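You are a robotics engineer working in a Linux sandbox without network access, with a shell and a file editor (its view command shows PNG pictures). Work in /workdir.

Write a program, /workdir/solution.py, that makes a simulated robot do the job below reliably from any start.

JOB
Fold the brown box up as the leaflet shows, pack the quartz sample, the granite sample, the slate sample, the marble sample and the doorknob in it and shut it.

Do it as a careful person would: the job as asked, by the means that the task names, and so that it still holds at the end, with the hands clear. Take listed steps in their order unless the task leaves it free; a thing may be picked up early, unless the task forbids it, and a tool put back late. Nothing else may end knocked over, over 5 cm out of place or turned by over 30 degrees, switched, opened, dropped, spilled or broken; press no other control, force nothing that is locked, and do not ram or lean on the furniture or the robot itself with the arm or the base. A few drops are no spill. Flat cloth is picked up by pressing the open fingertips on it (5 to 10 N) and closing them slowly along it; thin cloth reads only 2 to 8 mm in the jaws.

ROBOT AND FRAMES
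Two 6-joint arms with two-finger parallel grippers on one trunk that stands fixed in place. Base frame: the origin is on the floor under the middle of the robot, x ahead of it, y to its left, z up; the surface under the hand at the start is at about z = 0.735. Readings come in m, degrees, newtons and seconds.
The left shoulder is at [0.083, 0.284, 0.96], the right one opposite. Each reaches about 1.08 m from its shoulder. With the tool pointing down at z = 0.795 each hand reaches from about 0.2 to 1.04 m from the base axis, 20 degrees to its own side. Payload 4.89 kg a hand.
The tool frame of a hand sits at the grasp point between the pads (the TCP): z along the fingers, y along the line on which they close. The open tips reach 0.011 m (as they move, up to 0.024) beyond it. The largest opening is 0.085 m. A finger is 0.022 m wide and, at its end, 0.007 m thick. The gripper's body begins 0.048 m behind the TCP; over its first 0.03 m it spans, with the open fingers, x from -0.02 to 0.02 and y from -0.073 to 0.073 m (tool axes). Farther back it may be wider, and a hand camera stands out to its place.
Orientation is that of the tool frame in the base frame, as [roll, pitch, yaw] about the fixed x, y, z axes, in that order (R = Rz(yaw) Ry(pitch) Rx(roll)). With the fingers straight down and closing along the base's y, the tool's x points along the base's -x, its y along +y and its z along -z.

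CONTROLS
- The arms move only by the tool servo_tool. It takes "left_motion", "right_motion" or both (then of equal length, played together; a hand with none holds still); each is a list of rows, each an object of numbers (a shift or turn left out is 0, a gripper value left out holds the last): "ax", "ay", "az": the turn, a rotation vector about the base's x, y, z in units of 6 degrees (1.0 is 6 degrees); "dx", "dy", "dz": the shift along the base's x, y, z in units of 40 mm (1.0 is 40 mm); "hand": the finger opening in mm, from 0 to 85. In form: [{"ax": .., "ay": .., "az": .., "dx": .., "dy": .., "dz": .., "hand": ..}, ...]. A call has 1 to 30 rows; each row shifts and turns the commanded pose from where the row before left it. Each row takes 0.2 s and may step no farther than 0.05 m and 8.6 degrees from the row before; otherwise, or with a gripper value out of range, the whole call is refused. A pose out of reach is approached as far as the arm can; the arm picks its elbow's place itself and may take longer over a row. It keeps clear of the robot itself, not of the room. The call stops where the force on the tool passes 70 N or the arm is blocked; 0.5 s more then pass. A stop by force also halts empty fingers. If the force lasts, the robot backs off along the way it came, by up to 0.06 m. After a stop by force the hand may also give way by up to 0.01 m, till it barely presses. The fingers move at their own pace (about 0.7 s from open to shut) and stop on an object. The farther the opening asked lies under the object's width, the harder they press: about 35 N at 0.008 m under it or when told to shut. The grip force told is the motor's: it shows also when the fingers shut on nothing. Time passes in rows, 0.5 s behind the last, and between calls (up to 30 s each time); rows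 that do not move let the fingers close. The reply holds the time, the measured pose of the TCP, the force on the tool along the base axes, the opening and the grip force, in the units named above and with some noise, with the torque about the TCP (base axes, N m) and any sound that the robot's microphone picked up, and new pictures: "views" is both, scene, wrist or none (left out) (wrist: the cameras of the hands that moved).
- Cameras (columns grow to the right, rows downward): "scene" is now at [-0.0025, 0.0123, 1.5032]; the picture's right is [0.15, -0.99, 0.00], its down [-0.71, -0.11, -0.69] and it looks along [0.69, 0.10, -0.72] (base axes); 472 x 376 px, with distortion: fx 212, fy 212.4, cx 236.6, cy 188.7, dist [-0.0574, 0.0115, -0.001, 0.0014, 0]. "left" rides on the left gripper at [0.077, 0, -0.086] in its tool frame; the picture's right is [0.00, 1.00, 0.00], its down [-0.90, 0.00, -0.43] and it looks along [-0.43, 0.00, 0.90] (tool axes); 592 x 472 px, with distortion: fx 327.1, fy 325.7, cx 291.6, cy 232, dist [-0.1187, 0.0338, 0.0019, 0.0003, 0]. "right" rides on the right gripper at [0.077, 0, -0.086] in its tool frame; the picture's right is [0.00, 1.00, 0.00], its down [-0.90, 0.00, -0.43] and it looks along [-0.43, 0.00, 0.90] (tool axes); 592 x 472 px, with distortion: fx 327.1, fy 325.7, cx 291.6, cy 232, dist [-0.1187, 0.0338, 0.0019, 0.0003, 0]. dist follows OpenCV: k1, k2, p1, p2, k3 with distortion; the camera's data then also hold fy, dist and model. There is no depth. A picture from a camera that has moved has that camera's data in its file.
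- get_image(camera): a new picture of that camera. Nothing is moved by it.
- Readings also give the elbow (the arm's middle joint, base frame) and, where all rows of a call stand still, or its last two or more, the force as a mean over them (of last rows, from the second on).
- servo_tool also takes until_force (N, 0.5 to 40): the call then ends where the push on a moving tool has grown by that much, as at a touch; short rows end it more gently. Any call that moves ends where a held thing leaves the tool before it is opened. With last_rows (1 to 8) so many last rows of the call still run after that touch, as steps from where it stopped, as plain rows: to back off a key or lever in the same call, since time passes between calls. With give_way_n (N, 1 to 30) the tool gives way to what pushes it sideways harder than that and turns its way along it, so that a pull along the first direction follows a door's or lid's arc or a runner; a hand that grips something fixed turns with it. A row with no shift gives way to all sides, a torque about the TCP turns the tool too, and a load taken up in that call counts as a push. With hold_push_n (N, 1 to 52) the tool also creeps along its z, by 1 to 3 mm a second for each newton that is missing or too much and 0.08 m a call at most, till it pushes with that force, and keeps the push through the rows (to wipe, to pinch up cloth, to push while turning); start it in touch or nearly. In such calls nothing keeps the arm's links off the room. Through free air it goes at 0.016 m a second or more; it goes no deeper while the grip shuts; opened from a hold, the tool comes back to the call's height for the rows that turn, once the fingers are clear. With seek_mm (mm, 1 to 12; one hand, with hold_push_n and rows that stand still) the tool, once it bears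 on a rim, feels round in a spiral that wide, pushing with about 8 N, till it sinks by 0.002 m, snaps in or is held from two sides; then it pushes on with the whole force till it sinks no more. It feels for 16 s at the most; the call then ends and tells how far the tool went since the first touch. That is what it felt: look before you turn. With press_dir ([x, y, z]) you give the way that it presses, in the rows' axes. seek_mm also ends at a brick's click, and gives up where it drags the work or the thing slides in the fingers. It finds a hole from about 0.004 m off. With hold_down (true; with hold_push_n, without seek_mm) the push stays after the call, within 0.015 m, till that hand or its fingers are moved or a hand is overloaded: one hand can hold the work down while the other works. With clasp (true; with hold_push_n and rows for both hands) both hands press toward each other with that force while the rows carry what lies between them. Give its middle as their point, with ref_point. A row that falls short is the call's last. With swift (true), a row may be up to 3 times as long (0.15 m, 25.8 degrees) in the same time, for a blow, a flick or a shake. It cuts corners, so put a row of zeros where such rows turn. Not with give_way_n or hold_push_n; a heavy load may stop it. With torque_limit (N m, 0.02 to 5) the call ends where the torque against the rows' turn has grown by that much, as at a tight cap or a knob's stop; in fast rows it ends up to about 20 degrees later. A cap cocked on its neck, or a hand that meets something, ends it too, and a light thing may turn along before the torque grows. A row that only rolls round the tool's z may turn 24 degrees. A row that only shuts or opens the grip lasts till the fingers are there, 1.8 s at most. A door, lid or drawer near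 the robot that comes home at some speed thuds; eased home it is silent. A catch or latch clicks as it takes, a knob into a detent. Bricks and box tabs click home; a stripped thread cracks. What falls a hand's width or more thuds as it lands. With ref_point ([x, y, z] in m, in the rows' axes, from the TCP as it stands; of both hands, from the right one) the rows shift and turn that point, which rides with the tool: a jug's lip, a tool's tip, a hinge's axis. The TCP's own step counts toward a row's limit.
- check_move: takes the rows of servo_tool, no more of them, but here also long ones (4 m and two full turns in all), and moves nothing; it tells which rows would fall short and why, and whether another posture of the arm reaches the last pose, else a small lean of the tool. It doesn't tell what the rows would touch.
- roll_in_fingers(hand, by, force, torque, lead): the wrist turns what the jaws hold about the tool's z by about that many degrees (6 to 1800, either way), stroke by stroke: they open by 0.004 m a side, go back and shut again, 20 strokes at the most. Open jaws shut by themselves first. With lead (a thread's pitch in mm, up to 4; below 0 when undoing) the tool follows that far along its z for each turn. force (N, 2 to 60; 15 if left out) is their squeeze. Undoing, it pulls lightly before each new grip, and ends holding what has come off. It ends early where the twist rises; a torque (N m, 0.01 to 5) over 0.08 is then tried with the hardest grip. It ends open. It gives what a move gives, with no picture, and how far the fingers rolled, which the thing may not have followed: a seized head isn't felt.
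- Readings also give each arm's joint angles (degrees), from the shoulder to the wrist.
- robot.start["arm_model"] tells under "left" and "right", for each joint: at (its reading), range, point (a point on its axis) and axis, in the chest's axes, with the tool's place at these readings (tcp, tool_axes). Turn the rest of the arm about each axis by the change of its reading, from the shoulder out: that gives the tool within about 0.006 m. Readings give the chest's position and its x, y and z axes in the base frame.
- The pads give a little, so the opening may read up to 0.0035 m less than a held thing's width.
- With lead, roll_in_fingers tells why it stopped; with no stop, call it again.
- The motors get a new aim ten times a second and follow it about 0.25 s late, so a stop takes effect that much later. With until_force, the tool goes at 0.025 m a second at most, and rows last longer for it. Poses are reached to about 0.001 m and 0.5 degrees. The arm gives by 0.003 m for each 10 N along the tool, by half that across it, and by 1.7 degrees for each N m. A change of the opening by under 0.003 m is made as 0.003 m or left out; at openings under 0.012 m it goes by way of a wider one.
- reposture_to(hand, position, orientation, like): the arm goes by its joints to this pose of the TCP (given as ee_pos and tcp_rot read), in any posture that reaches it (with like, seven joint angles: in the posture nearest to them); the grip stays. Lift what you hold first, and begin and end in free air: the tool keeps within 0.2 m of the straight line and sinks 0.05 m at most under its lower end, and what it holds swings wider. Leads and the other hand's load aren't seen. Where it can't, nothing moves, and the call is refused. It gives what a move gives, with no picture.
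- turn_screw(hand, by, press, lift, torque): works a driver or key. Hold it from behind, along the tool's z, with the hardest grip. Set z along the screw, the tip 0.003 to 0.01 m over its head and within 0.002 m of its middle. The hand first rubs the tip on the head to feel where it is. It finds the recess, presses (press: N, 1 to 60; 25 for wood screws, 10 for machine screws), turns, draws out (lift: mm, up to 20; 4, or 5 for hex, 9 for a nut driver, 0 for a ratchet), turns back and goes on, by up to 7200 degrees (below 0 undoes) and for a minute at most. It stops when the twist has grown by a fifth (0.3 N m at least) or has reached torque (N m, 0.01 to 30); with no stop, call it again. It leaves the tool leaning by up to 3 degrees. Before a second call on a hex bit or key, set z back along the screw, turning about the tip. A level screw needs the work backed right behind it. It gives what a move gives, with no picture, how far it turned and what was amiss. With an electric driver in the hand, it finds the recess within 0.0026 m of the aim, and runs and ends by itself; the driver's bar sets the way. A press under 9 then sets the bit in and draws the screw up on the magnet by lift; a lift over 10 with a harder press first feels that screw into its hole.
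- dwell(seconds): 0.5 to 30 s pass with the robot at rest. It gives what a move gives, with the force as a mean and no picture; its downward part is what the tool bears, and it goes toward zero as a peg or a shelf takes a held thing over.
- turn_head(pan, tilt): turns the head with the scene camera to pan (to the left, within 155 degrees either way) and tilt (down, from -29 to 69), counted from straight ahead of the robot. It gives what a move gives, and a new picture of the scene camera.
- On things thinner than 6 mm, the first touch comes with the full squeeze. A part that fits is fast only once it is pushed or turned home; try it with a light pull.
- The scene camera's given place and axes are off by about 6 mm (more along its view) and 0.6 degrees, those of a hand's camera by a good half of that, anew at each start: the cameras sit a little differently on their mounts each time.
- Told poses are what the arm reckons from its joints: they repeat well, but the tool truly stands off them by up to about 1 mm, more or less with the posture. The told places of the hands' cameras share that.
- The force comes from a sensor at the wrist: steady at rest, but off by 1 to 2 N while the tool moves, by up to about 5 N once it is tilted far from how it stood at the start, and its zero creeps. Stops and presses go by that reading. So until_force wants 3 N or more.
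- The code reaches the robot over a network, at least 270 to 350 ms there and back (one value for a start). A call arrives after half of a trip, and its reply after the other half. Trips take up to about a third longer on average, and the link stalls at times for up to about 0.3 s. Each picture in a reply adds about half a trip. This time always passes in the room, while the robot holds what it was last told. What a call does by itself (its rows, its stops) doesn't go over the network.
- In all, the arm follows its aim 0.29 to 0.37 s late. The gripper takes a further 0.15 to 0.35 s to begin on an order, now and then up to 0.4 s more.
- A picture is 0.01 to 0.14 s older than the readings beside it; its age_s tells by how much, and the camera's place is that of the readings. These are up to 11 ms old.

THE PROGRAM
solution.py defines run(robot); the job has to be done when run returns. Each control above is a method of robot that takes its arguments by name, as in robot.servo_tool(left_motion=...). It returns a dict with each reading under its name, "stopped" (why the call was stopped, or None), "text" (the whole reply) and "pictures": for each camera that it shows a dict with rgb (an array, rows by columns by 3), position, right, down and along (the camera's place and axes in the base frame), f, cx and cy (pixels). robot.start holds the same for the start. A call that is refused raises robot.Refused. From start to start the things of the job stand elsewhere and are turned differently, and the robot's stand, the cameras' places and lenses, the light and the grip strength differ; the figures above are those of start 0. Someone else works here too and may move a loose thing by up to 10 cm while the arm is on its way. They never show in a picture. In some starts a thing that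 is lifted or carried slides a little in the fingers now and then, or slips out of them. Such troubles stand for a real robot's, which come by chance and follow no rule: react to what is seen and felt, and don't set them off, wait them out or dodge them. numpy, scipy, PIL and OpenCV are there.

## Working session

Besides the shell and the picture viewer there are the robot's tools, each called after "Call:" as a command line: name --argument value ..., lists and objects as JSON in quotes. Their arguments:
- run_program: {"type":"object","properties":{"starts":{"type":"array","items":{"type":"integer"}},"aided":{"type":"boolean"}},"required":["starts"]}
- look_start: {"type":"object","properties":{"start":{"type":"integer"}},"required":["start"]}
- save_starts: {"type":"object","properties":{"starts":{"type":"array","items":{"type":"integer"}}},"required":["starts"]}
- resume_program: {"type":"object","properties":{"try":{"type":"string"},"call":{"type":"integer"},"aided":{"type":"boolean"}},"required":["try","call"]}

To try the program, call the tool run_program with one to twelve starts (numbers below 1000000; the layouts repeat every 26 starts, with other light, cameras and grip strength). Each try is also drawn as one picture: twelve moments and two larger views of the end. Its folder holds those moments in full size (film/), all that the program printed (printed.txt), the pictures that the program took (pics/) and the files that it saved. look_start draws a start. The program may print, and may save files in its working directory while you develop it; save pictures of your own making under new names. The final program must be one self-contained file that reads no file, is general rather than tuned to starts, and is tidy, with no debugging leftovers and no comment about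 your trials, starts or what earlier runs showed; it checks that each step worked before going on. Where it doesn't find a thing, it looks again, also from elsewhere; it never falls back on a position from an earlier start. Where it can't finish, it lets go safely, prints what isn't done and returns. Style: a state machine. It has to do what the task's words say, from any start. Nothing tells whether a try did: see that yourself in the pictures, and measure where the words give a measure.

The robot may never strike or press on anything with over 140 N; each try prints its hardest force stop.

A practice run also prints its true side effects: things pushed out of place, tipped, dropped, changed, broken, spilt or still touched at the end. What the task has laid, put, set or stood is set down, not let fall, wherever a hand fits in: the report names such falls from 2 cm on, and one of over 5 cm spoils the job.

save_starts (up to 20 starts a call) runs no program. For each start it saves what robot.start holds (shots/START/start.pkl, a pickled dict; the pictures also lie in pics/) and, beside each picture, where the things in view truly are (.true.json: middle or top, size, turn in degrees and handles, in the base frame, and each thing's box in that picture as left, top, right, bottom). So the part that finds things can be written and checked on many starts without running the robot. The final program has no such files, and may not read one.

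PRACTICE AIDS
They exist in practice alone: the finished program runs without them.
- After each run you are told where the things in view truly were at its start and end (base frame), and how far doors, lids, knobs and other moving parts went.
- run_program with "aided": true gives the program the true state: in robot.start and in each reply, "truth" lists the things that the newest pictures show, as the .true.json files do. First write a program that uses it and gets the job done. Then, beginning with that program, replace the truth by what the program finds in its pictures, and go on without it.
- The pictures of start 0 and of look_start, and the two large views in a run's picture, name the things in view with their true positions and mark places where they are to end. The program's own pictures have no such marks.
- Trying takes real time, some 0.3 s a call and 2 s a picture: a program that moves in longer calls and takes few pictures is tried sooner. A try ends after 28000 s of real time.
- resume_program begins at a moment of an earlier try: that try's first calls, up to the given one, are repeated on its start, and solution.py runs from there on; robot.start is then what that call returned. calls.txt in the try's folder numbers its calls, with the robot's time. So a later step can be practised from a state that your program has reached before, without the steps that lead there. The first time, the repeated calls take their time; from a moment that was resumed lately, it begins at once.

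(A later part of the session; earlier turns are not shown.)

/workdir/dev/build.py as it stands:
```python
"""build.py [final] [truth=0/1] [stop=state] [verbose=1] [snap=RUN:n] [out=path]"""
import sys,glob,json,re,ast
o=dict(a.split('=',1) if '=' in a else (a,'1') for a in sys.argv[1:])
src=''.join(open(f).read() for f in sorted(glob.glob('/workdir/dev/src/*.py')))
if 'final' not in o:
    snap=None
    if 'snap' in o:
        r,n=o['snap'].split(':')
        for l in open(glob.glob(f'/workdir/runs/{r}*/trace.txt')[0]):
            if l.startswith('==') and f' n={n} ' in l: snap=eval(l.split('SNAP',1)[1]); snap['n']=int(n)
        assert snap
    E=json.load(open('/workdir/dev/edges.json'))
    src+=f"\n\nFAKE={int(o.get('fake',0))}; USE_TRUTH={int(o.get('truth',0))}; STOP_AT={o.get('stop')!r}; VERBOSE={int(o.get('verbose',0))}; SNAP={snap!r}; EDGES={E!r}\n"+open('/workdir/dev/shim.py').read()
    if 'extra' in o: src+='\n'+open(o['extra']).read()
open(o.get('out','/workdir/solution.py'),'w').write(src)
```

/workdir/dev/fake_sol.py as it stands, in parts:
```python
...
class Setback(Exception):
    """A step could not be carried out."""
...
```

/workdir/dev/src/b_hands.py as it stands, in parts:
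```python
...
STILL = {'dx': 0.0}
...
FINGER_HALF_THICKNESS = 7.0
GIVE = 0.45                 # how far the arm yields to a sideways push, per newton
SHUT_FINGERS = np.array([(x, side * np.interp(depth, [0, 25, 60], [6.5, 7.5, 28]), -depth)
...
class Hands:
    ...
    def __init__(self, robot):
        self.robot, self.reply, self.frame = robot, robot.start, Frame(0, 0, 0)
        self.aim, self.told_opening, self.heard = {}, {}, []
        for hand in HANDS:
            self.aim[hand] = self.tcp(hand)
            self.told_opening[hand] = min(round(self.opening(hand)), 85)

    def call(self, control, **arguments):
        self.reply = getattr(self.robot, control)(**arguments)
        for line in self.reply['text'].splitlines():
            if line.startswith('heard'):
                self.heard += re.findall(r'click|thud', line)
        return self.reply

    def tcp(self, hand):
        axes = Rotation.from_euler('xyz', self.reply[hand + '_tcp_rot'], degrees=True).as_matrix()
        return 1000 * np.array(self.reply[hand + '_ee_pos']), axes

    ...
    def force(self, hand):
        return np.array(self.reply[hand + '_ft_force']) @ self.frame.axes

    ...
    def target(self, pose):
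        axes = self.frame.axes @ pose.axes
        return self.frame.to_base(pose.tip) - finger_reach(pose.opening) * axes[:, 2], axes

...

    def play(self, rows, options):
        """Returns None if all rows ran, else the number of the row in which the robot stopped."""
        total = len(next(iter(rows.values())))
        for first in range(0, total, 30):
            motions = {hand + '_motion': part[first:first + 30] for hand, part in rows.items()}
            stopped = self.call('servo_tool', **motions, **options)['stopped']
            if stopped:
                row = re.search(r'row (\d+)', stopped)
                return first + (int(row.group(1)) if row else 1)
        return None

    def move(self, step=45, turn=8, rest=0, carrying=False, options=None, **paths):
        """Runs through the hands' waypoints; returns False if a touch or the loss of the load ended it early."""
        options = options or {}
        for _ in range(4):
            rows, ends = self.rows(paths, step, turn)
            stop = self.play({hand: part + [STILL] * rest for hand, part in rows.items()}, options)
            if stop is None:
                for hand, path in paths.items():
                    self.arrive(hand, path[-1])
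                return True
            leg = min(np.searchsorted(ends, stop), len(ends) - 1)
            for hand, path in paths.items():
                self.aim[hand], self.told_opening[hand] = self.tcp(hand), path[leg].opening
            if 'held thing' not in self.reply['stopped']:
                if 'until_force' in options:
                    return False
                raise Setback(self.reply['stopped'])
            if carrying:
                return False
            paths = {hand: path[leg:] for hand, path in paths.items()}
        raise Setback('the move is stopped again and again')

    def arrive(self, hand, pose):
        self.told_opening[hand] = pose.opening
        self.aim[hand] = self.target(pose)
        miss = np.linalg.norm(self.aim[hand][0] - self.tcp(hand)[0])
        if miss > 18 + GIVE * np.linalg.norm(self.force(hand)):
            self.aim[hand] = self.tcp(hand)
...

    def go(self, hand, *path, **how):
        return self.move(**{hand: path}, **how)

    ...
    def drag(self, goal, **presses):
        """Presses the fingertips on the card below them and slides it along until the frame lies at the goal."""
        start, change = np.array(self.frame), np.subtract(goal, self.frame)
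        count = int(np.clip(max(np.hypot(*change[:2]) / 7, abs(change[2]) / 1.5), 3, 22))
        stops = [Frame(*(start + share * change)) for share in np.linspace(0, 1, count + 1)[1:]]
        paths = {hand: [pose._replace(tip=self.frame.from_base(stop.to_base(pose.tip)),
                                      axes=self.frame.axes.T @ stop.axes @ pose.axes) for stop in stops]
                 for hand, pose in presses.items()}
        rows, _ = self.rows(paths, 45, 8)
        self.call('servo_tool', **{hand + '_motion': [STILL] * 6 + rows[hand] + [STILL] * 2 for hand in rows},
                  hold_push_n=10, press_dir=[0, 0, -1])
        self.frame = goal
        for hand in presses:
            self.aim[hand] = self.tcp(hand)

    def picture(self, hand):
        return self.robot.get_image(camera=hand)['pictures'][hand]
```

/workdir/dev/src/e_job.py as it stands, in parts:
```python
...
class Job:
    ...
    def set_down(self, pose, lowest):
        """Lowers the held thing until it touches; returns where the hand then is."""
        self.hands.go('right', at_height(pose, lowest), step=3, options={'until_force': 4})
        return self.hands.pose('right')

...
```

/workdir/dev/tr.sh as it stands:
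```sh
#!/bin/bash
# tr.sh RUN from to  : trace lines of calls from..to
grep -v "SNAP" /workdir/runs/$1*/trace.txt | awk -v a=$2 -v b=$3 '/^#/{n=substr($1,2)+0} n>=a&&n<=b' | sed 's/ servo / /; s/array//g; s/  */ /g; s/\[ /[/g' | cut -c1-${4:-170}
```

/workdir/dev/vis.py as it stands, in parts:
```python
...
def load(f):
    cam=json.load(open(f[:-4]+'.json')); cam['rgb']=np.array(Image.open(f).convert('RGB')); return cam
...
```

```bash
cd /workdir
dev/tr.sh 030_start12 22 72 200
```

```text
#22 picture right | 
#23 t50 calibrate R[4.8 -60.6 205.3] f[0. 0.4 -0.3] w0.0 | b[0. 0.] -0.1
#24 picture right | 
 EYES calibrate True [598.3 122.3 0.9] cpu 0.0
#25 t53 fold_far_side R[-18.8 -30.6 8.2] f[1.1 -0. -0.5] w0.0 | b[0.1 -0.1] -0.0
#26 t55 fold_far_side R[-18.5 -30.4 5.3] f[-6.2 -2.8 35.9] w0.0 | b[0.3 0.3] 0.2
#27 t59 fold_far_side L[111.1 29.3 6.9] f[-0.5 0. 0.5] w40.0 | b[0.5 0.3] -0.0
#28 t61 fold_far_side L[110.3 29.4 2.9] f[-0.8 0.7 3.2] w40.0 | b[0.5 0.3] -0.0
#29 t64 fold_far_side L[103.7 29.5 2.6] f[7.3 1. 1.1] w41.6 | b[0.5 0.3] -0.0
#30 t66 fold_far_side L[102.6 30.2 2.9] f[14.4 3. 0.3] w42.9 | b[0.3 0.3] 0.2
#31 t68 fold_far_side L[93.9 30.6 29.1] f[10.6 3.3 3.1] w41.9 | fs=34 b[-0.1 0.5] 0.5
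#32 t70 fold_far_side L[111. 29.5 30.9] f[-1.2 0.6 0.6] w40.0 | fs=13 b[-0.1 0.5] 0.5
#33 t72 fold_far_side L[116.2 29.2 29.9] f[-0.7 0.6 0.6] w24.0 | fs=13 b[-0.1 0.5] 0.5
#34 t73 fold_far_side L[115.9 29.3 9.1] f[-1.3 0.6 0.8] w24.0 | fs=13 b[-0.1 0.5] 0.5
#35 t78 fold_far_side L[34.5 29. 22.6] f[6.7 0.7 17.3] w25.3 | fs=147 ffe=-28 fbe=-28 b[-0.1 0.5] 0.5
#36 t87 fold_far_side dwell | fs=158 ffe=-68 fbe=-68 b[-0.1 0.7] 0.5
#37 t90 fold_far_side L[112.1 29.2 75.5] f[-0.5 0.5 -0.3] w24.0 | fs=88 ffe=-37 fbe=-37 b[0.5 0.7] 0.5
#38 t92 fold_far_side L[29.1 89. 184.4] f[-0.1 -0.4 0. ] w24.0 | fs=88 ffe=-37 b[0.5 0.7] 0.5
#39 picture left | fs=88 ffe=-37
 MISSING []
 EYES track True [598.8 123. 1.4] {'fs': 88} cpu 0.0
#40 t94 fold_near_side R[-19. -30.7 58.6] f[1.3 -0.1 -0.7] w0.0 | fs=88 ffe=-37 b[-0. -0.2] 0.0
#41 t97 fold_near_side L[20.5 59.2 108.8] f[-2.8 -1.9 -2.7] w0.0 R[-140.4 -59.7 100.8] f[-0.3 1.2 0.2] w0.0 | fs=88 fbe=-37 b[0.1 -0.2] -0.1
#42 t99 fold_near_side L[10. 39.1 6.5] f[-2.2 -1.3 -2.6] w0.0 | fs=88 ffe=-37 fbe=-37 b[0. -0.3] -0.1
#43 t101 fold_near_side L[10.4 39.1 4.2] f[-11.3 -2.5 34.5] w0.0 | fs=88 ffe=-37 fbe=-37 b[0. -0.3] -0.1
#44 t103 fold_near_side R[-138.9 -39.6 -11.2] f[-1.1 1.9 0.4] w0.0 | fs=88 ffe=-37 fbe=-37 b[0.2 -0.3] -0.0 right hand out of reach, approached as far as the arm can: row 3 (row 3: the arm would meet 
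#45 t108 fold_near_side R[-51.7 -39.2 24.7] f[-3.3 -1.2 10.7] w0.0 | ns=142 fs=88 nfe=-16 nbe=-16 fbe=-37 b[1. -0.2] 0.0
#46 t117 fold_near_side dwell | ns=144 fs=88 nfe=-21 nbe=-21 fbe=-37 b[1.6 -0. ] -0.2
#47 t121 fold_near_side R[-104.5 -39.8 87.8] f[-0.7 1.4 -0.1] w0.0 | ns=85 fs=88 nfe=-8 ffe=-37 nbe=-8 fbe=-37 b[1.6 0. ] -0.3
#48 t124 fold_near_side R[14.1 -99.3 195.4] f[0.1 0.7 -0.7] w0.0 | ns=85 fs=88 ffe=-37 nbe=-8 fbe=-37 b[1.6 0. ] -0.2
#49 picture right | ns=85 fs=88 ffe=-37 nbe=-8 fbe=-37
 MISSING ['near front ear']
 EYES track True [600.4 123.1 1.2] {'ns': 85, 'fs': 88, 'nfe': -28, 'ffe': -37} cpu 0.0
#50 t127 fold_near_side R[-124.2 -40.4 23.5] f[-0.2 1.7 0.5] w0.0 | ns=85 fs=88 nfe=-8 nbe=-8 fbe=-37 b[0.1 0.3] -0.1
#51 t132 fold_near_side R[-52.2 -40. 10.9] f[-10.4 -2.5 18.1] w0.0 | ns=160 fs=88 nfe=-74 nbe=-74 fbe=-37 b[0.8 0.3] 0.1
#52 t141 fold_near_side dwell | ns=160 fs=88 nfe=-76 nbe=-76 fbe=-37 b[1.2 0.3] -0.1
#53 t144 fold_near_side R[-103.4 -40.1 76.5] f[-0.3 1.8 -0.2] w0.0 | ns=95 fs=88 nfe=-43 ffe=-37 nbe=-43 fbe=-37 b[1.1 0.3] -0.1
#54 t146 fold_near_side R[15.6 -100.4 184.4] f[-0.1 0.1 -0.5] w0.0 | ns=95 fs=88 ffe=-37 nbe=-43 fbe=-37 b[1.1 0.3] -0.0
#55 picture right | ns=95 fs=88 ffe=-37 nbe=-43 fbe=-37
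 MISSING ['near front ear']
 EYES track True [601.6 123.4 1.2] {'ns': 95, 'fs': 88, 'nfe': -28, 'ffe': -37} cpu 0.0
#56 t149 fold_front_ears R[-117.3 -90.6 24.5] f[1. -0.1 0.1] w0.0 | ns=95 fs=88 nfe=-43 nbe=-43 fbe=-37 b[0. 0.] -0.1
#57 t155 fold_front_ears R[-47.6 -48.3 24.3] f[0.5 -0. 2. ] w0.0 | ns=126 fs=88 nfe=-4 nbe=-43 fbe=-37 b[13.9 11.4] 10.0
#58 t157 fold_front_ears R[-48.2 -107.6 84.1] f[0.6 0.3 -0.5] w0.0 | ns=96 fs=88 nbe=-43 fbe=-37 b[13.9 11.2] 9.8
#59 t160 fold_front_ears R[131.9 -70.6 45.5] f[-6.1 -2.1 38.9] w0.0 | ns=96 fs=82 ffe=-37 nbe=-43 fbe=-37 b[13.7 11.4] 10.1
#60 t166 fold_front_ears R[52.5 -47.2 24.2] f[0.3 0.3 0. ] w0.0 | ns=96 fs=82 ffe=-37 fbe=-37 b[13.7 10.6] 10.0
#61 t168 fold_front_ears R[50.3 -108.3 82.9] f[0.6 0.4 -1. ] w0.0 | ns=96 fs=82 nbe=-43 fbe=-37 b[13.7 10.4] 10.1
#62 t170 fold_front_ears R[16.2 -99.9 183.8] f[0.4 -0.6 -0.3] w0.0 | ns=96 fs=82 ffe=-37 nbe=-43 fbe=-37 b[13.7 10.3] 10.1
#63 picture right | ns=96 fs=82 ffe=-37 nbe=-43 fbe=-37
 MISSING []
 EYES track True [615. 134. 11.2] {'ns': 96, 'fs': 82, 'nfe': 3, 'ffe': -37} cpu 0.0
#64 t173 fold_front_ears R[-99.5 -112.2 25.1] f[0.3 -0.1 0. ] w0.0 | ns=96 fs=82 nbe=-43 fbe=-37 b[-0. 0.] 0.1
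#65 t177 fold_front_ears R[-41.2 -69.1 32.6] f[0.5 0.2 1.1] w0.0 | ns=124 fs=85 nfe=-4 nbe=-42 fbe=-37 b[12.5 10. ] 9.9 stops so far: 1, the hardest at 70 N stopped in row 14 (left hand): the force on
#66 t178 fold_front_ears R[-42.2 -70.5 109.7] f[0.9 0.1 -0.7] w0.0 | ns=96 fs=85 nfe=-4 nbe=-42 fbe=-37 b[13.5 10.6] 10.2 stops so far: 1, the hardest at 70 N
#67 t180 fold_front_ears R[-99.4 -111.3 25. ] f[0.6 -0.3 0.2] w0.0 | ns=96 fs=85 nfe=-4 nbe=-42 fbe=-37 b[13.6 11. ] 10.5 stops so far: 1, the hardest at 70 N
#68 t186 fold_front_ears R[-55. -42.2 25.2] f[0.8 -0.1 -0.6] w0.0 | ns=95 fs=85 nfe=5 nbe=-42 fbe=-37 b[20.2 18.7] 16.0 stops so far: 1, the hardest at 70 N
#69 t190 fold_front_ears dwell | ns=95 fs=85 nfe=5 nbe=-42 fbe=-37 b[20.1 18.3] 16.0 stops so far: 1, the hardest at 70 N
#70 t193 fold_front_ears R[-49.5 -107.4 85.5] f[1. -0.4 -0.8] w0.0 | ns=96 fs=85 nfe=4 nbe=-42 fbe=-37 b[21.4 17.6] 17.1 stops so far: 1, the hardest at 70 N
#71 t195 fold_front_ears R[129.1 -70.3 25.1] f[0.8 -0.4 0.2] w0.0 | ns=96 fs=85 ffe=-36 nbe=-42 fbe=-37 b[21.2 17.6] 17.1 stops so far: 1, the hardest at 70 N
#72 t201 fold_front_ears R[60.2 -41.6 25.6] f[0.3 -0.5 0.2] w0.0 | ns=96 fs=85 nfe=4 ffe=-36 nbe=-42 b[21.2 17.6] 17.1 stops so far: 1, the hardest at 70 N
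```

View /workdir/runs/030_start12/film.png

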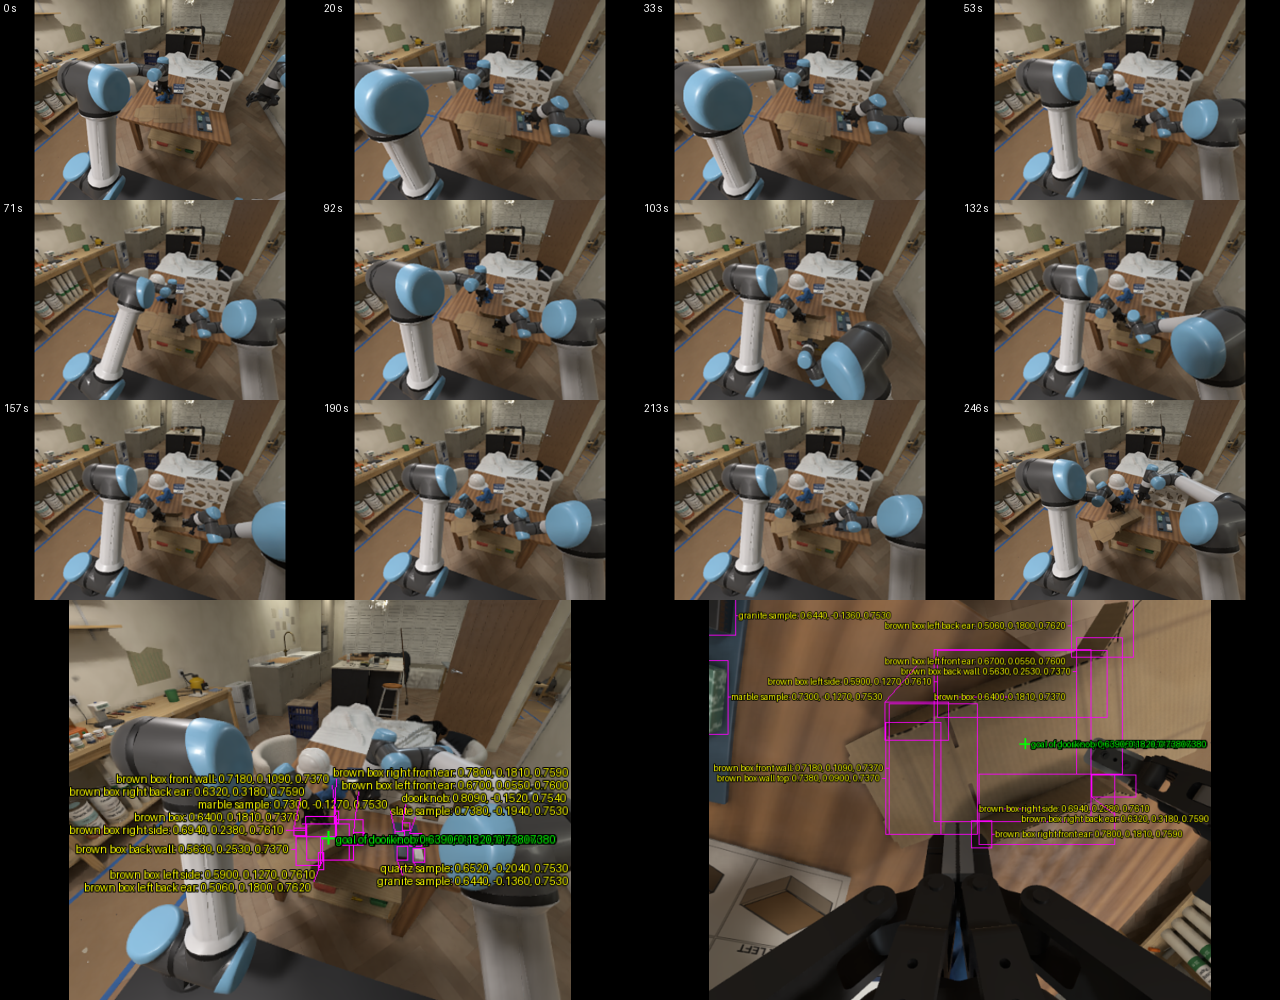

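```bash
cd /workdir && grep -h "out of reach" runs/030_start*/trace.txt | cut -c1-420; echo; grep -c . runs/030_start12/calls.txt; sed -n 44p runs/030_start12/calls.txt | cut -c1-300; grep -n "free_lid" runs/030_start18/trace.txt | grep -v SNAP | cut -c1-220; python3 - <<'E'
import pickle
f=open('/workdir/runs/030_start12/log.pkl','rb')
r=pickle.load(f); print(r['views'][0]['reply'].keys())
E
```

```text
#44 t103 fold_near_side servo R[-138.9  -39.6  -11.2] f[-1.1  1.9  0.4] w0.0 | fs=88 ffe=-37 fbe=-37 b[ 0.2 -0.3] -0.0 right hand out of reach, approached as far as the arm can: row 3 (row 3: the arm would meet the robot's body; short by 0.01 m and 0.0 degrees)

88
44 103.1 s servo_tool
209:#160 t374 free_lid servo L[  1.  369.6 150.3] f[ 0.  -0.5  0.4] w0.0 | ns=89 fs=89 nbe=92 fbe=90 nw=99 fw=98 fl=65 B=28 b[-0.1  7.2] -0.2
210:#161 t377 free_lid servo R[  0.2 130.3 113.1] f[ 0.2  1.4 -0.9] w0.0 | ns=89 fs=89 nbe=92 fbe=90 nw=99 fw=98 fl=65 B=27 b[ 0.  -2.3] -0.1
211:#162 t379 free_lid servo L[  2.8 369.7 149.2] f[ 0.4 -0.5  0.6] w0.0 | ns=89 fs=89 nbe=92 fbe=90 nw=99 fw=98 fl=65 B=27 b[ 0.  -2.3] -0.1
212:#163 t381 free_lid servo R[  0.1 130.6 113.2] f[ 0.3  0.9 -1.2] w0.0 | ns=89 fs=89 nbe=92 fbe=90 nw=99 fw=98 fl=65 B=27 b[ 0.  -2.3] -0.1
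214:#164 t382 free_lid servo L[  1.  369.6 149.4] f[-0.3 -0.1  0. ] w0.0 | ns=89 fs=89 nbe=92 fbe=90 nw=99 fw=98 fl=65 B=27 b[ 0.  -2.3] -0.1
215:#165 t384 free_lid servo R[ 14.4 -30.  186. ] f[-0.5  1.  -0.6] w0.0 | ns=89 fs=89 nfe=90 ffe=90 fl=65 F=90 T=81 I=98 b[ 0.  -2.3] -0.0
dict_keys(['stopped', 'clock', 'left_ee_pos', 'left_tcp_rot', 'left_ft_force', 'left_wrist_torque', 'left_opening', 'left_gripper_force', 'left_joint angles', 'left_elbow', 'right_ee_pos', 'right_tcp_rot', 'right_ft_force', 'right_wrist_torque', 'right_opening', 'right_gripper_force', 'right_joint angles', 'right_elbow', 'chest position', 'chest axes', 'head pan, tilt'])
```

```bash
cd /workdir && cat dev/fake.py dev/kin.py; dev/tr.sh 030_start3 55 150 150 | grep -v "MISSING \[\]" | grep -v picture
```

```text
"""kinematic stand-in: runs the dev build with nominal outcomes, checks reach of every row"""
import sys,json,pickle,subprocess,numpy as np
sys.path.insert(0,'/workdir/dev'); import kin,vis
from scipy.spatial.transform import Rotation as Rot
subprocess.run('python3 /workdir/dev/build.py fake=1 truth=1 out=/workdir/dev/fake_sol.py',shell=True)
import fake_sol as S
class Refused(Exception): pass
class Fake:
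    Refused=Refused
    def __init__(s,k):
        s.st=pickle.load(open(f'/workdir/shots/{k}/start.pkl','rb')); s.T=vis.truth(k); s.t=0; s.bad={}; s.calls=0; s.pics=0; s.margin={}
        s.p={h:np.array(s.st[h+'_ee_pos']) for h in S.HANDS}; s.R={h:Rot.from_euler('xyz',s.st[h+'_tcp_rot'],degrees=True).as_matrix() for h in S.HANDS}
        s.w={h:85. for h in S.HANDS}; s.q={h:np.array(s.st[h+'_joint angles'])[kin.IDX] for h in S.HANDS}; s.f={h:np.zeros(3) for h in S.HANDS}
        s.start=s.rep(); s.start['truth']=list(s.T.values())
    def rep(s):
        r=dict(stopped=None,text='heard: click, click',clock=s.t,pictures={'left':None,'right':None})
        for h in S.HANDS:
            w=s.w[h]
            if S.D.state=='lock_front' and w==0: w=9.2
            if S.D.state=='pack' and w in (26,22): w+=10
            r.update({h+'_ee_pos':s.p[h].tolist(),h+'_tcp_rot':Rot.from_matrix(s.R[h]).as_euler('xyz',degrees=True).tolist(),h+'_opening':w/1000,h+'_ft_force':s.f[h].tolist()})
        return r
    def servo_tool(s,**k):
        s.calls+=1
        for h in S.HANDS:
            rows=k.get(h+'_motion')
            if not rows: continue
            assert len(rows)<=30
            s.f[h]=np.array([0,0,35.]) if k.get('hold_down') else np.zeros(3)
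            for i,r in enumerate(rows):
                d=np.array([r.get(a,0) for a in ('dx','dy','dz')])*.04; a=np.array([r.get(a,0) for a in ('ax','ay','az')])*6
                assert np.linalg.norm(d)<=.05 and np.linalg.norm(a)<=8.6
                s.p[h]=s.p[h]+d; s.R[h]=Rot.from_rotvec(a,degrees=True).as_matrix()@s.R[h]; s.w[h]=r.get('hand',s.w[h])
                if (i%3==2 or i==len(rows)-1) and (d.any() or a.any()) or i==len(rows)-1:
                    q,e=kin.ik(h,s.p[h],s.R[h],s.q[h]); s.q[h]=q; key=(S.D.state,h[0])
                    if e>1: s.bad[key]=max(s.bad.get(key,0),round(e))
                    elif q[2]<14: s.margin[key]=min(s.margin.get(key,99),round(q[2]))
                    if q[2]<10: s.q[h]=np.r_[q[:2],15,q[3:]]
        s.t+=len(k.get('left_motion') or k['right_motion'])*.2+.85
        return s.rep()
    def dwell(s,seconds): s.t+=seconds+.35; return s.rep()
    def get_image(s,camera): s.t+=.5; s.pics+=1; return s.rep()
NOM={'fold_far_side':{'far side':91},'fold_near_side':{'near side':91,'near front ear':-30,'far front ear':-30},'fold_front_ears':{'near front ear':81,'far front ear':81,'near side':82,'far side':84},
 'square_sides':{'near side':90,'far side':90},'shift_box':{'near back ear':-28,'far back ear':-28},'fold_flap':{'flap':68},'free_lid':{'back wall':31}}
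def one(k):
    r=Fake(k); E=S.TruthEyes; S.D.truth={}; 
    c,yaw=vis.boxpose({n:t for n,t in r.T.items() if 'centre' in t})
    def fb(self,v):
        self.frame=S.Frame(c[0]*1000,c[1]*1000,np.degrees(yaw)) if S.D.state=='survey' else S.D.job.hands.frame; return True
    def track(self,v,names,lid_only=False): self.angles.update(NOM.get(S.D.state,{})); return True
    E.find_blank=fb; E.track=track; E.calibrate=lambda s,v:True
    E.things=lambda s,v:{n:S.Thing(np.array(r.T[n]['centre'])*1000,r.T[n]['yaw']+90*(r.T[n]['size'][0]<r.T[n]['size'][1])) for n in S.THINGS}
    op=S.peel; S.peel=lambda *a,**k:op(*a,**k) or True
    S.run(r); S.peel=op
    print(k,'edge',S.D.job.edge,'y',round(S.D.job.things_reach_to()),'calls',r.calls,'pics',r.pics,'BAD',r.bad,'tight',r.margin,flush=True)
if __name__=='__main__':
    import os; os.chdir('/tmp')
    for k in sys.argv[1:]: one(int(k))
import pickle,numpy as np
from scipy.spatial.transform import Rotation as Rot
from scipy.optimize import least_squares
AM=pickle.load(open('/workdir/shots/0/start.pkl','rb'))['arm_model']
IDX=[0,1,3,4,5,6]
def fk(h,q):
    m=AM[h]; R=np.eye(3); t=np.zeros(3); pts=[]
    for k,i in enumerate(IDX):
        p=np.array(m['point'][i]); a=np.array(m['axis'][i]); a=a/np.linalg.norm(a)
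        pts.append(R@p+t+[0,0,.96])
        Q=Rot.from_rotvec(a*np.radians(q[k]-m['at'][i])).as_matrix()
        t=t+R@(p-Q@p); R=R@Q
    return R@np.array(m['tcp'])+t+[0,0,.96],R@np.array(m['tool_axes']).T,np.array(pts)
def ik(h,p,R,q0=None):
    m=AM[h]; lo=np.array([m['range'][i][0] for i in IDX]); hi=np.array([m['range'][i][1] for i in IDX])
    if q0 is None: q0=np.array([m['at'][i] for i in IDX])
    def f(q):
        a,B,_=fk(h,q); return np.r_[(a-p)*1000,Rot.from_matrix(B@R.T).as_rotvec()*200]
    s=least_squares(f,np.clip(q0,lo+.01,hi-.01),bounds=(lo,hi),max_nfev=60)
    return s.x,np.linalg.norm(s.fun)
#55 t138 square_sides R[-104.5 -49.8 26.3] f[1.7 -0.6 0.7] w0.0 | ns=85 fs=90 nfe=82 ffe=82 nbe=-32 fbe=-23 b[-0.6 -0.2] -0.6
#56 t141 square_sides R[-86.7 -49.8 35.7] f[-6.2 -3.4 0.6] w0.0 | ns=92 fs=90 nfe=82 ffe=82 nbe=-32 fbe=-23 b[0.4 -0.1] 0.1
#57 t143 square_sides R[-100.8 -49.9 83.3] f[1.4 -0.4 0.3] w0.0 | ns=92 fs=90 nfe=82 ffe=82 nbe=-32 fbe=-23 b[0.5 -0.2] 0.0
#58 t145 square_sides R[15.8 -100. 183.7] f[-0.1 0.1 0.3] w0.0 | ns=92 fs=90 nfe=82 ffe=82 nbe=-32 fbe=-23 b[0.5 -0.2] 0.0
 EYES track True [653.7 68.4 -0.5] {'ns': 92, 'fs': 90, 'nfe': 82, 'ffe': 82} cpu 0.0
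#60 t148 raise_front R[-102.5 -164.6 -24.5] f[2.8 -3.4 0.3] w0.0 | ns=92 fs=90 nfe=82 nbe=-32 fbe=-23 b[-0.1 0. ] 0.1
#61 t153 raise_front R[-66.6 -97.1 76.9] f[2.2 -5. -1. ] w0.0 | ns=86 fs=86 nfe=89 nbe=-32 fbe=-23 F=85 T=5 I=4 b[-0.1 0. ] 0.1
#62 t155 raise_front R[-102.3 -154.6 86.4] f[3. -3.5 -0.6] w0.0 | ns=86 fs=86 nfe=82 ffe=82 nbe=-32 fbe=-23 b[-0. -0.] 0.1
#63 t158 raise_front R[14.4 -99.5 185.6] f[-0.3 0.2 0.7] w0.0 | ns=86 fs=86 nfe=82 ffe=82 nbe=-32 fbe=-23 F=41 b[0. 0.] 0.0
 EYES track True [653.7 68.4 -0.5] {'F': 41} cpu 0.0
#65 t161 lock_front R[-15.2 -169. 36.2] f[1.8 -0.2 0.7] w46.1 | ns=86 fs=85 nfe=83 nbe=-32 fbe=-23 F=47 b[-0.1 0. ] 0.1
#66 t164 lock_front R[-14.6 -70.5 56.2] f[3. -3.1 3.4] w46.3 | ns=85 fs=84 nfe=96 ffe=95 fbe=-23 F=91 T=32 I=13 b[-0.1 0. ] 0.1
#67 t166 lock_front R[-14.6 -66.7 47.9] f[1.5 -2.7 4.3] w46.3 | ns=85 fs=84 nfe=96 ffe=96 fbe=-23 F=91 T=54 I=13 b[-0.1 0. ] 0.1
#68 t168 lock_front R[-14.4 -64.8 41.2] f[2. -2.8 7.1] w46.8 | ns=85 fs=85 nfe=98 ffe=98 fbe=-23 F=91 T=66 I=20 b[-0.1 0. ] 0.1
#69 t171 lock_front R[-14.3 -62. 33.7] f[1.1 -2.8 6.8] w46.3 | ns=86 fs=86 nfe=95 ffe=95 fbe=-23 F=91 T=68 I=44 b[-0.1 0. ] 0.1
#70 t173 lock_front R[-14.3 -64.8 27.9] f[1.7 -0.8 5.1] w35.6 | ns=87 fs=87 nfe=94 ffe=94 fbe=-23 F=91 T=70 I=57 b[-0.1 0. ] 0.1
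#71 t175 lock_front R[-14.4 -65.4 13.1] f[-0.2 -0.8 0.8] w35.1 | ns=89 fs=89 nfe=92 ffe=92 fbe=-23 F=90 T=88 I=56 b[-0.1 0. ] 0.1 stopped in row 4 (ri
#72 t177 lock_front R[-14. -64.9 7.4] f[0.2 -4. 4.9] w36.0 | ns=90 fs=89 nfe=90 ffe=90 fbe=-23 F=90 T=92 I=54 b[-0.1 0.2] 0.1
#73 t179 lock_front R[-14. -70.4 5.3] f[2.4 -0.6 0.6] w25.6 | ns=90 fs=90 nfe=90 ffe=90 fbe=-23 F=89 T=95 I=65 b[-0.1 0.2] 0.1 stopped in row 4 (right
#74 t180 lock_front R[-14.2 -70.4 5.3] f[2.4 0. 1.4] w25.6 | ns=90 fs=90 nfe=90 ffe=90 fbe=-23 F=89 T=95 I=65 b[-0.1 0.2] 0.1
#75 t183 lock_front R[-14.1 -78.5 6.2] f[0.1 -3.4 4.2] w9.2 | ns=90 fs=90 nfe=90 ffe=90 fbe=-23 F=90 T=71 I=109 b[-0.1 0.2] 0.1
#76 t185 lock_front R[-13.6 -78.8 6.5] f[-0.2 0.3 0.9] w30.0 | ns=90 fs=90 nfe=90 ffe=90 fbe=-23 F=90 T=76 I=103 b[-0.1 0.2] 0.1
#77 t187 lock_front R[-13.8 -78.7 69.6] f[0.3 0.4 0.2] w30.0 | ns=90 fs=90 nfe=90 ffe=90 fbe=-23 F=90 T=76 I=102 b[-0.1 0.2] 0.1
#78 t189 lock_front R[-14.8 -77.7 61.5] f[0.4 0.9 1.1] w0.0 | ns=90 fs=90 nfe=90 ffe=90 fbe=-23 F=90 T=77 I=102 b[-0.1 0.2] 0.1
#79 t192 lock_front R[-14.8 -78. 51.3] f[-0.6 -0.7 9.3] w0.0 | ns=90 fs=90 nfe=90 ffe=90 fbe=-23 F=90 T=81 I=98 b[-0.1 0.2] 0.1 heard: click, click
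#80 t193 lock_front R[-14.9 -77.4 74.9] f[0.3 0.1 0.2] w0.0 | ns=90 fs=90 nfe=90 ffe=90 fbe=-23 F=90 T=81 I=98 b[-0.1 0.2] 0.1
#81 t195 lock_front R[14.7 -99.7 185.4] f[0.3 0.5 0.4] w0.0 | ns=90 fs=90 ffe=90 nbe=-32 fbe=-23 F=90 T=81 I=98 b[-0.1 0.2] 0.1
 EYES track True [653.6 68.6 -0.4] {'F': 90} cpu 0.0
#83 t197 shift_box R[-14.5 -77.4 14.9] f[0.1 0.3 0.9] w30.0 | ns=90 fs=90 nfe=90 ffe=90 fbe=-23 F=90 T=81 I=98 b[0. 0.] 0.0
#84 t200 shift_box R[-15.3 -78.5 14.7] f[-1.8 -1.9 0.8] w9.2 | ns=90 fs=90 nfe=90 ffe=90 fbe=-23 F=90 T=81 I=100 b[0. 0.] 0.0
#85 t202 shift_box L[10.9 38.7 85.6] f[0.6 1.5 0. ] w0.0 | ns=90 fs=90 nfe=90 ffe=90 fbe=-23 F=90 T=81 I=100 b[0.8 0.8] 0.0
#86 t205 shift_box R[-14.1 -77.6 14.6] f[-0.1 0.6 2.6] w9.2 | ns=90 nfe=90 ffe=90 fbe=-23 F=90 T=81 I=100 b[1.1 0.7] -0.0
#87 t208 shift_box R[-15.2 -77.2 15.3] f[-0.3 0.7 0.4] w30.0 | ns=90 nfe=90 ffe=90 fbe=-23 F=90 T=81 I=98 b[1.1 0.4] -0.1
#88 t210 shift_box R[-15.6 -77.5 90.3] f[0.5 -0.1 0.1] w30.0 | ns=90 nfe=90 ffe=90 fbe=-23 F=90 T=81 I=98 b[1.1 0.4] -0.1
#89 t212 shift_box L[15.3 124.7 185.1] f[0.3 0.3 0.3] w0.0 | ns=90 fs=90 nfe=90 ffe=90 fbe=-23 F=90 T=81 I=98 b[1.4 0.4] -0.3
 MISSING ['near back ear']
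 EYES track True [647.4 -26.6 -0.3] {'nbe': -28, 'fbe': -23} cpu 0.0
#91 t214 fold_back_ears R[-0.5 5.1 8.8] f[1.2 0.6 0.9] w0.0 | ns=90 fs=90 nfe=90 ffe=90 fbe=-23 F=90 T=81 I=98 b[-0.2 -0. ] 0.2
#92 t216 fold_back_ears R[-0.6 4.7 2.7] f[-8.5 -5.1 35.1] w0.0 | ns=90 fs=90 nfe=90 ffe=90 fbe=-23 F=90 T=81 I=98 b[-0.2 0.4] 0.3
#93 t220 fold_back_ears L[-120. 83.2 25. ] f[0.4 0.8 0.7] w0.0 | ns=90 fs=90 nfe=90 ffe=90 nbe=-32 F=90 T=81 I=98 b[-0.2 0.4] 0.3
#94 t225 fold_back_ears L[-59.3 45.9 25. ] f[1. 0.9 1.2] w0.0 | ns=90 fs=90 nfe=90 ffe=90 nbe=172 F=90 T=81 I=98 b[0.2 0.4] 0.1
#95 t228 fold_back_ears L[-52.9 105.7 84.2] f[-0.2 1.5 0.8] w0.0 | ns=90 fs=90 nfe=90 ffe=90 nbe=92 F=90 T=81 I=98 b[0.4 0.4] 0.3
#96 t230 fold_back_ears L[120.4 82. 25. ] f[0.1 1.1 0.5] w0.0 | ns=90 fs=90 nfe=90 ffe=90 nbe=92 fbe=-23 F=90 T=81 I=98 b[0.4 0.5] 0.4
#97 t236 fold_back_ears L[59.7 45.5 25.1] f[-1.7 1.1 1.3] w0.0 | ns=90 fs=90 nfe=90 ffe=90 fbe=172 F=90 T=81 I=98 b[1. 0.4] 0.1
#98 t238 fold_back_ears L[53. 105.4 83.9] f[-0. 0.5 0.3] w0.0 | ns=90 fs=90 nfe=90 ffe=90 nbe=92 fbe=92 F=90 T=81 I=98 b[0.9 0.5] 0.3
#99 t240 fold_back_ears L[15.4 124.9 184.1] f[-0.3 0.2 0.2] w0.0 | ns=90 fs=90 nfe=90 ffe=90 nbe=92 fbe=92 F=90 T=81 I=98 b[0.9 0.5] 0.3
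 EYES track True [648.3 -26.1 -0.1] {'nbe': 92, 'fbe': 92} cpu 0.0
#101 t243 raise_back L[-91.9 288.7 -22.8] f[0.5 2.3 2.1] w0.0 | ns=90 fs=90 nfe=90 ffe=90 nbe=92 F=90 T=81 I=98 b[0.1 0.1] -0.2
#102 t250 raise_back L[-91.5 66. 168.7] f[0.5 3.6 1.8] w0.0 | ns=90 fs=90 nfe=90 ffe=90 F=90 T=81 I=98 B=89 b[0.3 0.3] -0.3
#103 t254 raise_back L[-91.6 317. 64. ] f[-0. 2.1 1.9] w0.0 | ns=90 fs=90 nfe=90 ffe=90 nbe=92 fbe=92 F=90 T=81 I=98 b[0.4 0.5] -0.3
#104 t255 raise_back L[-91.3 316. 148.9] f[0.9 1.7 1.6] w0.0 | ns=90 fs=90 nfe=90 ffe=90 nbe=92 fbe=92 F=90 T=81 I=98 b[0.4 0.5] -0.3
#105 t257 raise_back L[10.4 314.9 235.4] f[-0.2 0.2 0.1] w0.0 | ns=90 fs=90 nfe=90 ffe=90 nbe=92 fbe=92 F=90 T=81 I=98 b[0.4 0.5] -0.3
 MISSING ['back wall']
 EYES track True [648.6 -25.6 -0.4] {'B': 34} cpu 0.0
#107 t260 hold_lid R[-0.3 4.5 95.7] f[0.9 0.3 0.2] w0.0 | ns=90 fs=90 nfe=90 ffe=90 nbe=92 fbe=92 F=90 T=81 I=98 b[0.1 -0.5] -0.3
#108 t262 hold_lid L[0.7 369.8 150.1] f[-0.5 0.1 0.3] w0.0 R[1.1 119.5 190. ] f[1.2 -0.4 0.6] w0.0 | ns=90 fs=90 nbe=92 fbe=92 B=34 b[-0.1 -0.3] -0.2
#109 t264 hold_lid R[1. 175.2 140.3] f[2. -0.8 0.8] w0.0 | ns=90 fs=90 nbe=92 fbe=92 B=34 b[-0.1 -0.3] -0.2
#110 t267 hold_lid R[0.8 190.3 10.7] f[2. -0.1 1.4] w0.0 | ns=90 fs=90 nbe=91 fbe=91 B=28 b[-0.2 6.5] -0.2
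#111 t269 hold_lid R[0.8 190.3 4.9] f[-5.6 -3.5 34. ] w0.0 | ns=90 fs=90 nbe=91 fbe=91 B=28 b[0.1 7.5] -0.2
#112 t270 hold_lid L[10.4 285.3 185.9] f[-0.7 0.2 0. ] w0.0 | ns=90 fs=90 nbe=91 fbe=91 B=28 b[0.1 7.5] -0.2
 EYES track True [649. -25.6 -0.5] {} cpu 0.0
#114 t274 fold_wings L[-110.8 260.2 110.5] f[-0.4 -0.3 0.3] w40.0 | ns=90 fs=90 nbe=91 fbe=91 B=28 b[-0.3 7.4] -0.1
#115 t276 fold_wings L[-98.8 235.6 110.6] f[-0.6 1.4 -0.2] w40.0 | ns=90 fs=90 nbe=91 fbe=91 B=28 b[-0.3 7.4] -0.1
#116 t279 fold_wings L[-98.7 235.6 -0.8] f[-1. 1.3 0.6] w40.0 | ns=90 fs=90 nbe=91 fbe=91 B=28 b[-0.3 7.4] -0.1
#117 t284 fold_wings L[-24.7 235.3 14.2] f[-1.1 -0.1 4.2] w40.5 | ns=90 fs=90 nbe=91 fbe=91 nw=172 B=28 b[-0.4 7.2] -0.3
#118 t286 fold_wings dwell | ns=90 fs=90 nbe=91 fbe=91 nw=172 B=28 b[-0.4 7.2] -0.3
#119 t289 fold_wings L[-93.5 235.6 73.8] f[-0.1 1.2 -0.3] w40.0 | ns=90 fs=90 nbe=91 fbe=91 nw=99 B=28 b[-0.1 7.2] -0.3
#120 t290 fold_wings L[-94.3 236.2 111. ] f[-0.8 1.4 -0.2] w40.0 | ns=90 fs=90 nbe=91 fbe=91 nw=99 B=28 b[-0. 7.4] -0.0
#121 t292 fold_wings L[109.8 260. 110.7] f[-1.2 0.1 0. ] w40.0 | ns=90 fs=90 nbe=91 fbe=91 nw=99 B=28 b[0.2 7.4] 0.1
#122 t295 fold_wings L[98.7 235.6 8.1] f[-0.4 -0.1 0. ] w40.0 | ns=90 fs=90 nbe=91 fbe=91 nw=99 B=28 b[0.2 7.4] 0.1
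#123 t297 fold_wings L[97.5 235.2 2.5] f[-1. -0.3 1.1] w40.0 | ns=90 fs=90 nbe=91 fbe=91 nw=99 B=28 b[0.2 7.4] 0.1
#124 t299 fold_wings L[91. 235.6 3.2] f[7.1 0.5 -0.6] w40.7 | ns=90 fs=90 nbe=91 fbe=91 nw=99 B=28 b[0.2 7.4] 0.1
#125 t301 fold_wings L[90.4 235.8 4.4] f[15.3 -0.5 0.1] w41.6 | ns=90 fs=90 nbe=91 fbe=91 nw=99 fw=3 B=28 b[0.2 7.4] 0.1
#126 t303 fold_wings L[83. 235.8 24.8] f[11.2 -0.2 2.2] w41.2 | ns=90 fs=90 nbe=91 fbe=91 nw=99 fw=35 B=28 b[0.2 7.4] 0.1
#127 t305 fold_wings L[98.6 235.5 27.5] f[-0.6 -0.4 -0.6] w40.0 | ns=90 fs=90 nbe=91 fbe=91 nw=99 fw=13 B=28 b[0.2 7.4] 0.1
#128 t306 fold_wings L[103.9 235.2 30.4] f[-0.7 -1.1 -0.5] w23.9 | ns=90 fs=90 nbe=91 fbe=91 nw=99 fw=13 B=28 b[0.2 7.4] 0.1
#129 t308 fold_wings L[104.1 235. 10.6] f[-1. -0.8 -0.9] w23.9 | ns=90 fs=90 nbe=91 fbe=91 nw=99 fw=13 B=28 b[0.2 7.4] 0.1
#130 t312 fold_wings L[31.6 235.2 9. ] f[-0.9 -0.3 4.2] w23.9 | ns=90 fs=90 nbe=91 fbe=91 nw=99 fw=171 B=28 b[0.2 7.7] 0.1
#131 t315 fold_wings dwell | ns=90 fs=90 nbe=91 fbe=91 nw=99 fw=172 B=28 b[0.2 7.7] 0.1
#132 t318 fold_wings L[99.3 234.8 68.8] f[-0.4 0.1 0.2] w23.9 | ns=90 fs=90 nbe=91 fbe=91 nw=99 fw=98 B=28 b[0.2 7.7] 0.1
#133 t319 fold_wings L[99.2 234.7 110.8] f[-0.7 -0.4 -0.3] w23.9 | ns=90 fs=90 nbe=91 fbe=91 nw=99 fw=98 B=28 b[0.2 7.7] 0.1
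#134 t323 fold_wings L[10.5 284.8 185.6] f[-0. 0.5 0.8] w0.0 | ns=90 fs=90 nbe=91 fbe=91 nw=99 fw=98 B=28 b[0.2 7.7] 0.1
 EYES track True [649.1 -24.8 -0.5] {'nw': 99, 'fw': 98} cpu 0.0
#136 t326 fold_flap L[0.3 308.8 8.3] f[-0.8 0.6 -0.3] w40.0 | ns=90 fs=90 nbe=91 fbe=91 nw=99 fw=98 B=28 b[0.2 6.9] 0.1
#137 t328 fold_flap L[0.6 308.3 2.6] f[-0.3 -0. 2.3] w40.0 | ns=90 fs=90 nbe=91 fbe=91 nw=99 fw=98 B=28 b[0.2 6.9] 0.1
#138 t330 fold_flap L[0.6 301. 2.5] f[-0.7 7.2 1.2] w40.7 | ns=90 fs=90 nbe=91 fbe=91 nw=99 fw=98 B=28 b[0.2 6.9] 0.1
#139 t332 fold_flap L[0.6 300.3 2.4] f[-2.6 15.8 1. ] w42.0 | ns=90 fs=90 nbe=91 fbe=91 nw=99 fw=98 B=28 b[0.2 6.9] 0.1
#140 t335 fold_flap L[0.7 293.6 23.5] f[-1.9 13.7 5.4] w41.6 | ns=90 fs=90 nbe=91 fbe=91 nw=99 fw=98 fl=32 B=28 b[0.2 6.6] 0.1
#141 t336 fold_flap L[1. 308.8 26.3] f[-0.3 0.5 0. ] w40.0 | ns=90 fs=90 nbe=91 fbe=91 nw=99 fw=98 fl=12 B=28 b[0.2 6.6] 0.1
#142 t338 fold_flap L[0.9 314.4 30.6] f[-0.5 0.8 0.7] w23.9 | ns=90 fs=90 nbe=91 fbe=91 nw=99 fw=98 fl=12 B=28 b[0.2 6.6] 0.1
#143 t339 fold_flap L[0.7 313.8 10.3] f[-0.2 1.3 0.6] w23.9 | ns=90 fs=90 nbe=91 fbe=91 nw=99 fw=98 fl=12 B=28 b[0.2 6.6] 0.1
#144 t344 fold_flap L[1.6 254.5 28.3] f[-0. 1.9 3.1] w23.9 | ns=90 fs=90 nbe=91 fbe=91 nw=99 fw=98 fl=123 B=28 b[0.2 6.6] 0.1
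#145 t346 fold_flap L[1.8 310.5 67.5] f[-0.6 0.3 -0.1] w23.9 | ns=90 fs=90 nbe=91 fbe=91 nw=99 fw=98 fl=64 B=28 b[0.2 6.6] 0.1
#146 t348 fold_flap L[3.5 311.4 110.4] f[-0.4 0.5 0. ] w23.9 | ns=90 fs=90 nbe=91 fbe=91 nw=99 fw=98 fl=64 B=28 b[0.2 6.6] 0.1
#147 t349 fold_flap L[9.6 284.8 184.5] f[-0.2 0.9 0.8] w0.0 | ns=90 fs=90 nbe=91 fbe=91 nw=99 fw=98 fl=64 B=28 b[0.2 6.6] 0.1
 EYES track True [649.1 -25.4 -0.5] {'fl': 64} cpu 0.0
#149 t352 free_lid L[-0.6 369.6 148.9] f[-0.8 -0.1 -0.6] w0.0 | ns=90 fs=90 nbe=91 fbe=91 nw=99 fw=98 fl=64 B=28 b[0.2 7.2] 0.1
#150 t356 free_lid R[0.6 129.8 117.3] f[1.7 0.1 0.2] w0.0 | ns=90 fs=90 nbe=91 fbe=91 nw=99 fw=98 fl=64 B=27 b[0.3 -1.3] 0.1
```

```bash
cd /workdir && python3 - <<'E'
p='dev/src/b_hands.py'; s=open(p).read()
old=s[s.index("    def play(self"):s.index("    def go(self")]
new='''    def play(self, rows, options):
        """Returns None if all rows ran as asked, else the number of the row in which they stopped, and why."""
        total = len(next(iter(rows.values())))
        for first in range(0, total, 30):
            motions = {hand + '_motion': part[first:first + 30] for hand, part in rows.items()}
            reply = self.call('servo_tool', **motions, **options)
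            if reply['stopped']:
                row = re.search(r'row (\\d+)', reply['stopped'])
                return first + (int(row.group(1)) if row else 1), reply['stopped']
            if 'out of reach' in reply['text']:
                return first + 30, 'out of reach'
        return None

    def move(self, step=45, turn=8, rest=0, carrying=False, touch=None, **paths):
        """Runs through the hands' waypoints; returns False if a touch or the loss of the load ended it early."""
        for _ in range(4):
            rows, ends = self.rows(paths, step, turn)
            stop = self.play({hand: part + [STILL] * rest for hand, part in rows.items()},
                             {'until_force': touch} if touch else {})
            if stop is None:
                for hand, path in paths.items():
                    self.aim[hand], self.told_opening[hand] = self.target(path[-1]), path[-1].opening
                return True
            row, reason = stop
            leg = min(np.searchsorted(ends, row), len(ends) - 1)
            for hand, path in paths.items():
                self.aim[hand], self.told_opening[hand] = self.tcp(hand), path[leg].opening
            if 'held thing' in reason:
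                if carrying:
                    return False
            elif reason != 'out of reach':
                if touch and 'limit' not in reason:
                    return False
                break
            paths = {hand: path[leg:] for hand, path in paths.items()}
        raise Setback(reason)

'''
s=s.replace(old,new)
s=s.replace("""        self.aim[hand] = self.tcp(hand)
        if self.force(hand)[2] < 0.7 * newtons:""","""        self.bear(hand)
        if self.force(hand)[2] < 0.7 * newtons:""")
s=s.replace("""        for hand in presses:
            self.aim[hand] = self.tcp(hand)
""","""        for hand in presses:
            self.bear(hand)

    def bear(self, hand):
        \"\"\"Takes note that a press has left the arm's aim below the place where its hand is.\"\"\"
        position, axes = self.tcp(hand)
        self.aim[hand] = position - GIVE * self.force(hand)[2] * Z, axes
""")
s=s.replace("how far the arm yields to a sideways push, per newton","how far the arm yields to a push, per newton")
open(p,'w').write(s)
p='dev/src/e_job.py'; s=open(p).read()
s=s.replace("step=3, options={'until_force': 4})","step=3, touch=4)")
open(p,'w').write(s)
E
grep -h "stopped in" runs/030_start3/trace.txt | sed 's/.*stopped in/stopped in/' | sort | uniq -c | cut -c1-250
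cat > dev/logs.py <<'E'
import pickle,io,glob,numpy as np,cv2
from PIL import Image
def records(run):
    f=open(glob.glob(f'/workdir/runs/{run}/log.pkl')[0],'rb'); out=[]
    while True:
        try: r=pickle.load(f)
        except Exception: break
        for v in r['views']:
            v['picture']=dict(v['picture'],rgb=np.array(Image.open(io.BytesIO(v['picture']['rgb']))))
        r['run']=run; out.append(r)
    return out
def montage(ims,cols,path='/workdir/dev/t.png',scale=1):
    ims=[cv2.resize(i,None,fx=scale,fy=scale,interpolation=cv2.INTER_AREA if scale<1 else cv2.INTER_CUBIC) if scale!=1 else i for i in ims]
    ims+=[np.zeros_like(ims[0])]*(-len(ims)%cols)
    Image.fromarray(np.vstack([np.hstack(ims[i:i+cols]) for i in range(0,len(ims),cols)])).save(path)
def label(im,t):
    im=im.copy(); cv2.putText(im,t,(5,20),0,.6,(255,255,0),2); return im
E
python3 - <<'E'
import sys; sys.path.insert(0,'/workdir/dev')
from logs import *
R=records('030_start3')
ims=[label(v['picture']['rgb'],f"{r['n']} {r['state']} {v['hand'][0]}") for r in R if r['kind']!='table_edge' for v in r['views']]
print(len(ims)); print(R[0]['views'][0]['picture'].keys())
montage(ims[1:13],3); montage(ims[13:],3,'/workdir/dev/t2.png',scale=.8)
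E
```

```text
      1 stopped in row 2 (right hand): the force on the tool changed by as much as was asked; the commanded pose now lies on the row's line, as far along as the tool got
      1 stopped in row 3 (right hand): the force on the tool changed by as much as was asked; the commanded pose now lies on the row's line, as far along as the tool got
      2 stopped in row 4 (right hand): LEFT
      5 stopped in row 7 (right hand): the force on the tool changed by as much as was asked; the commanded pose now lies on the row's line, as far along as the tool got
29
dict_keys(['position', 'right', 'down', 'along', 'f', 'cx', 'cy', 'fy', 'dist', 'model', 'age_s', 'rgb'])
```

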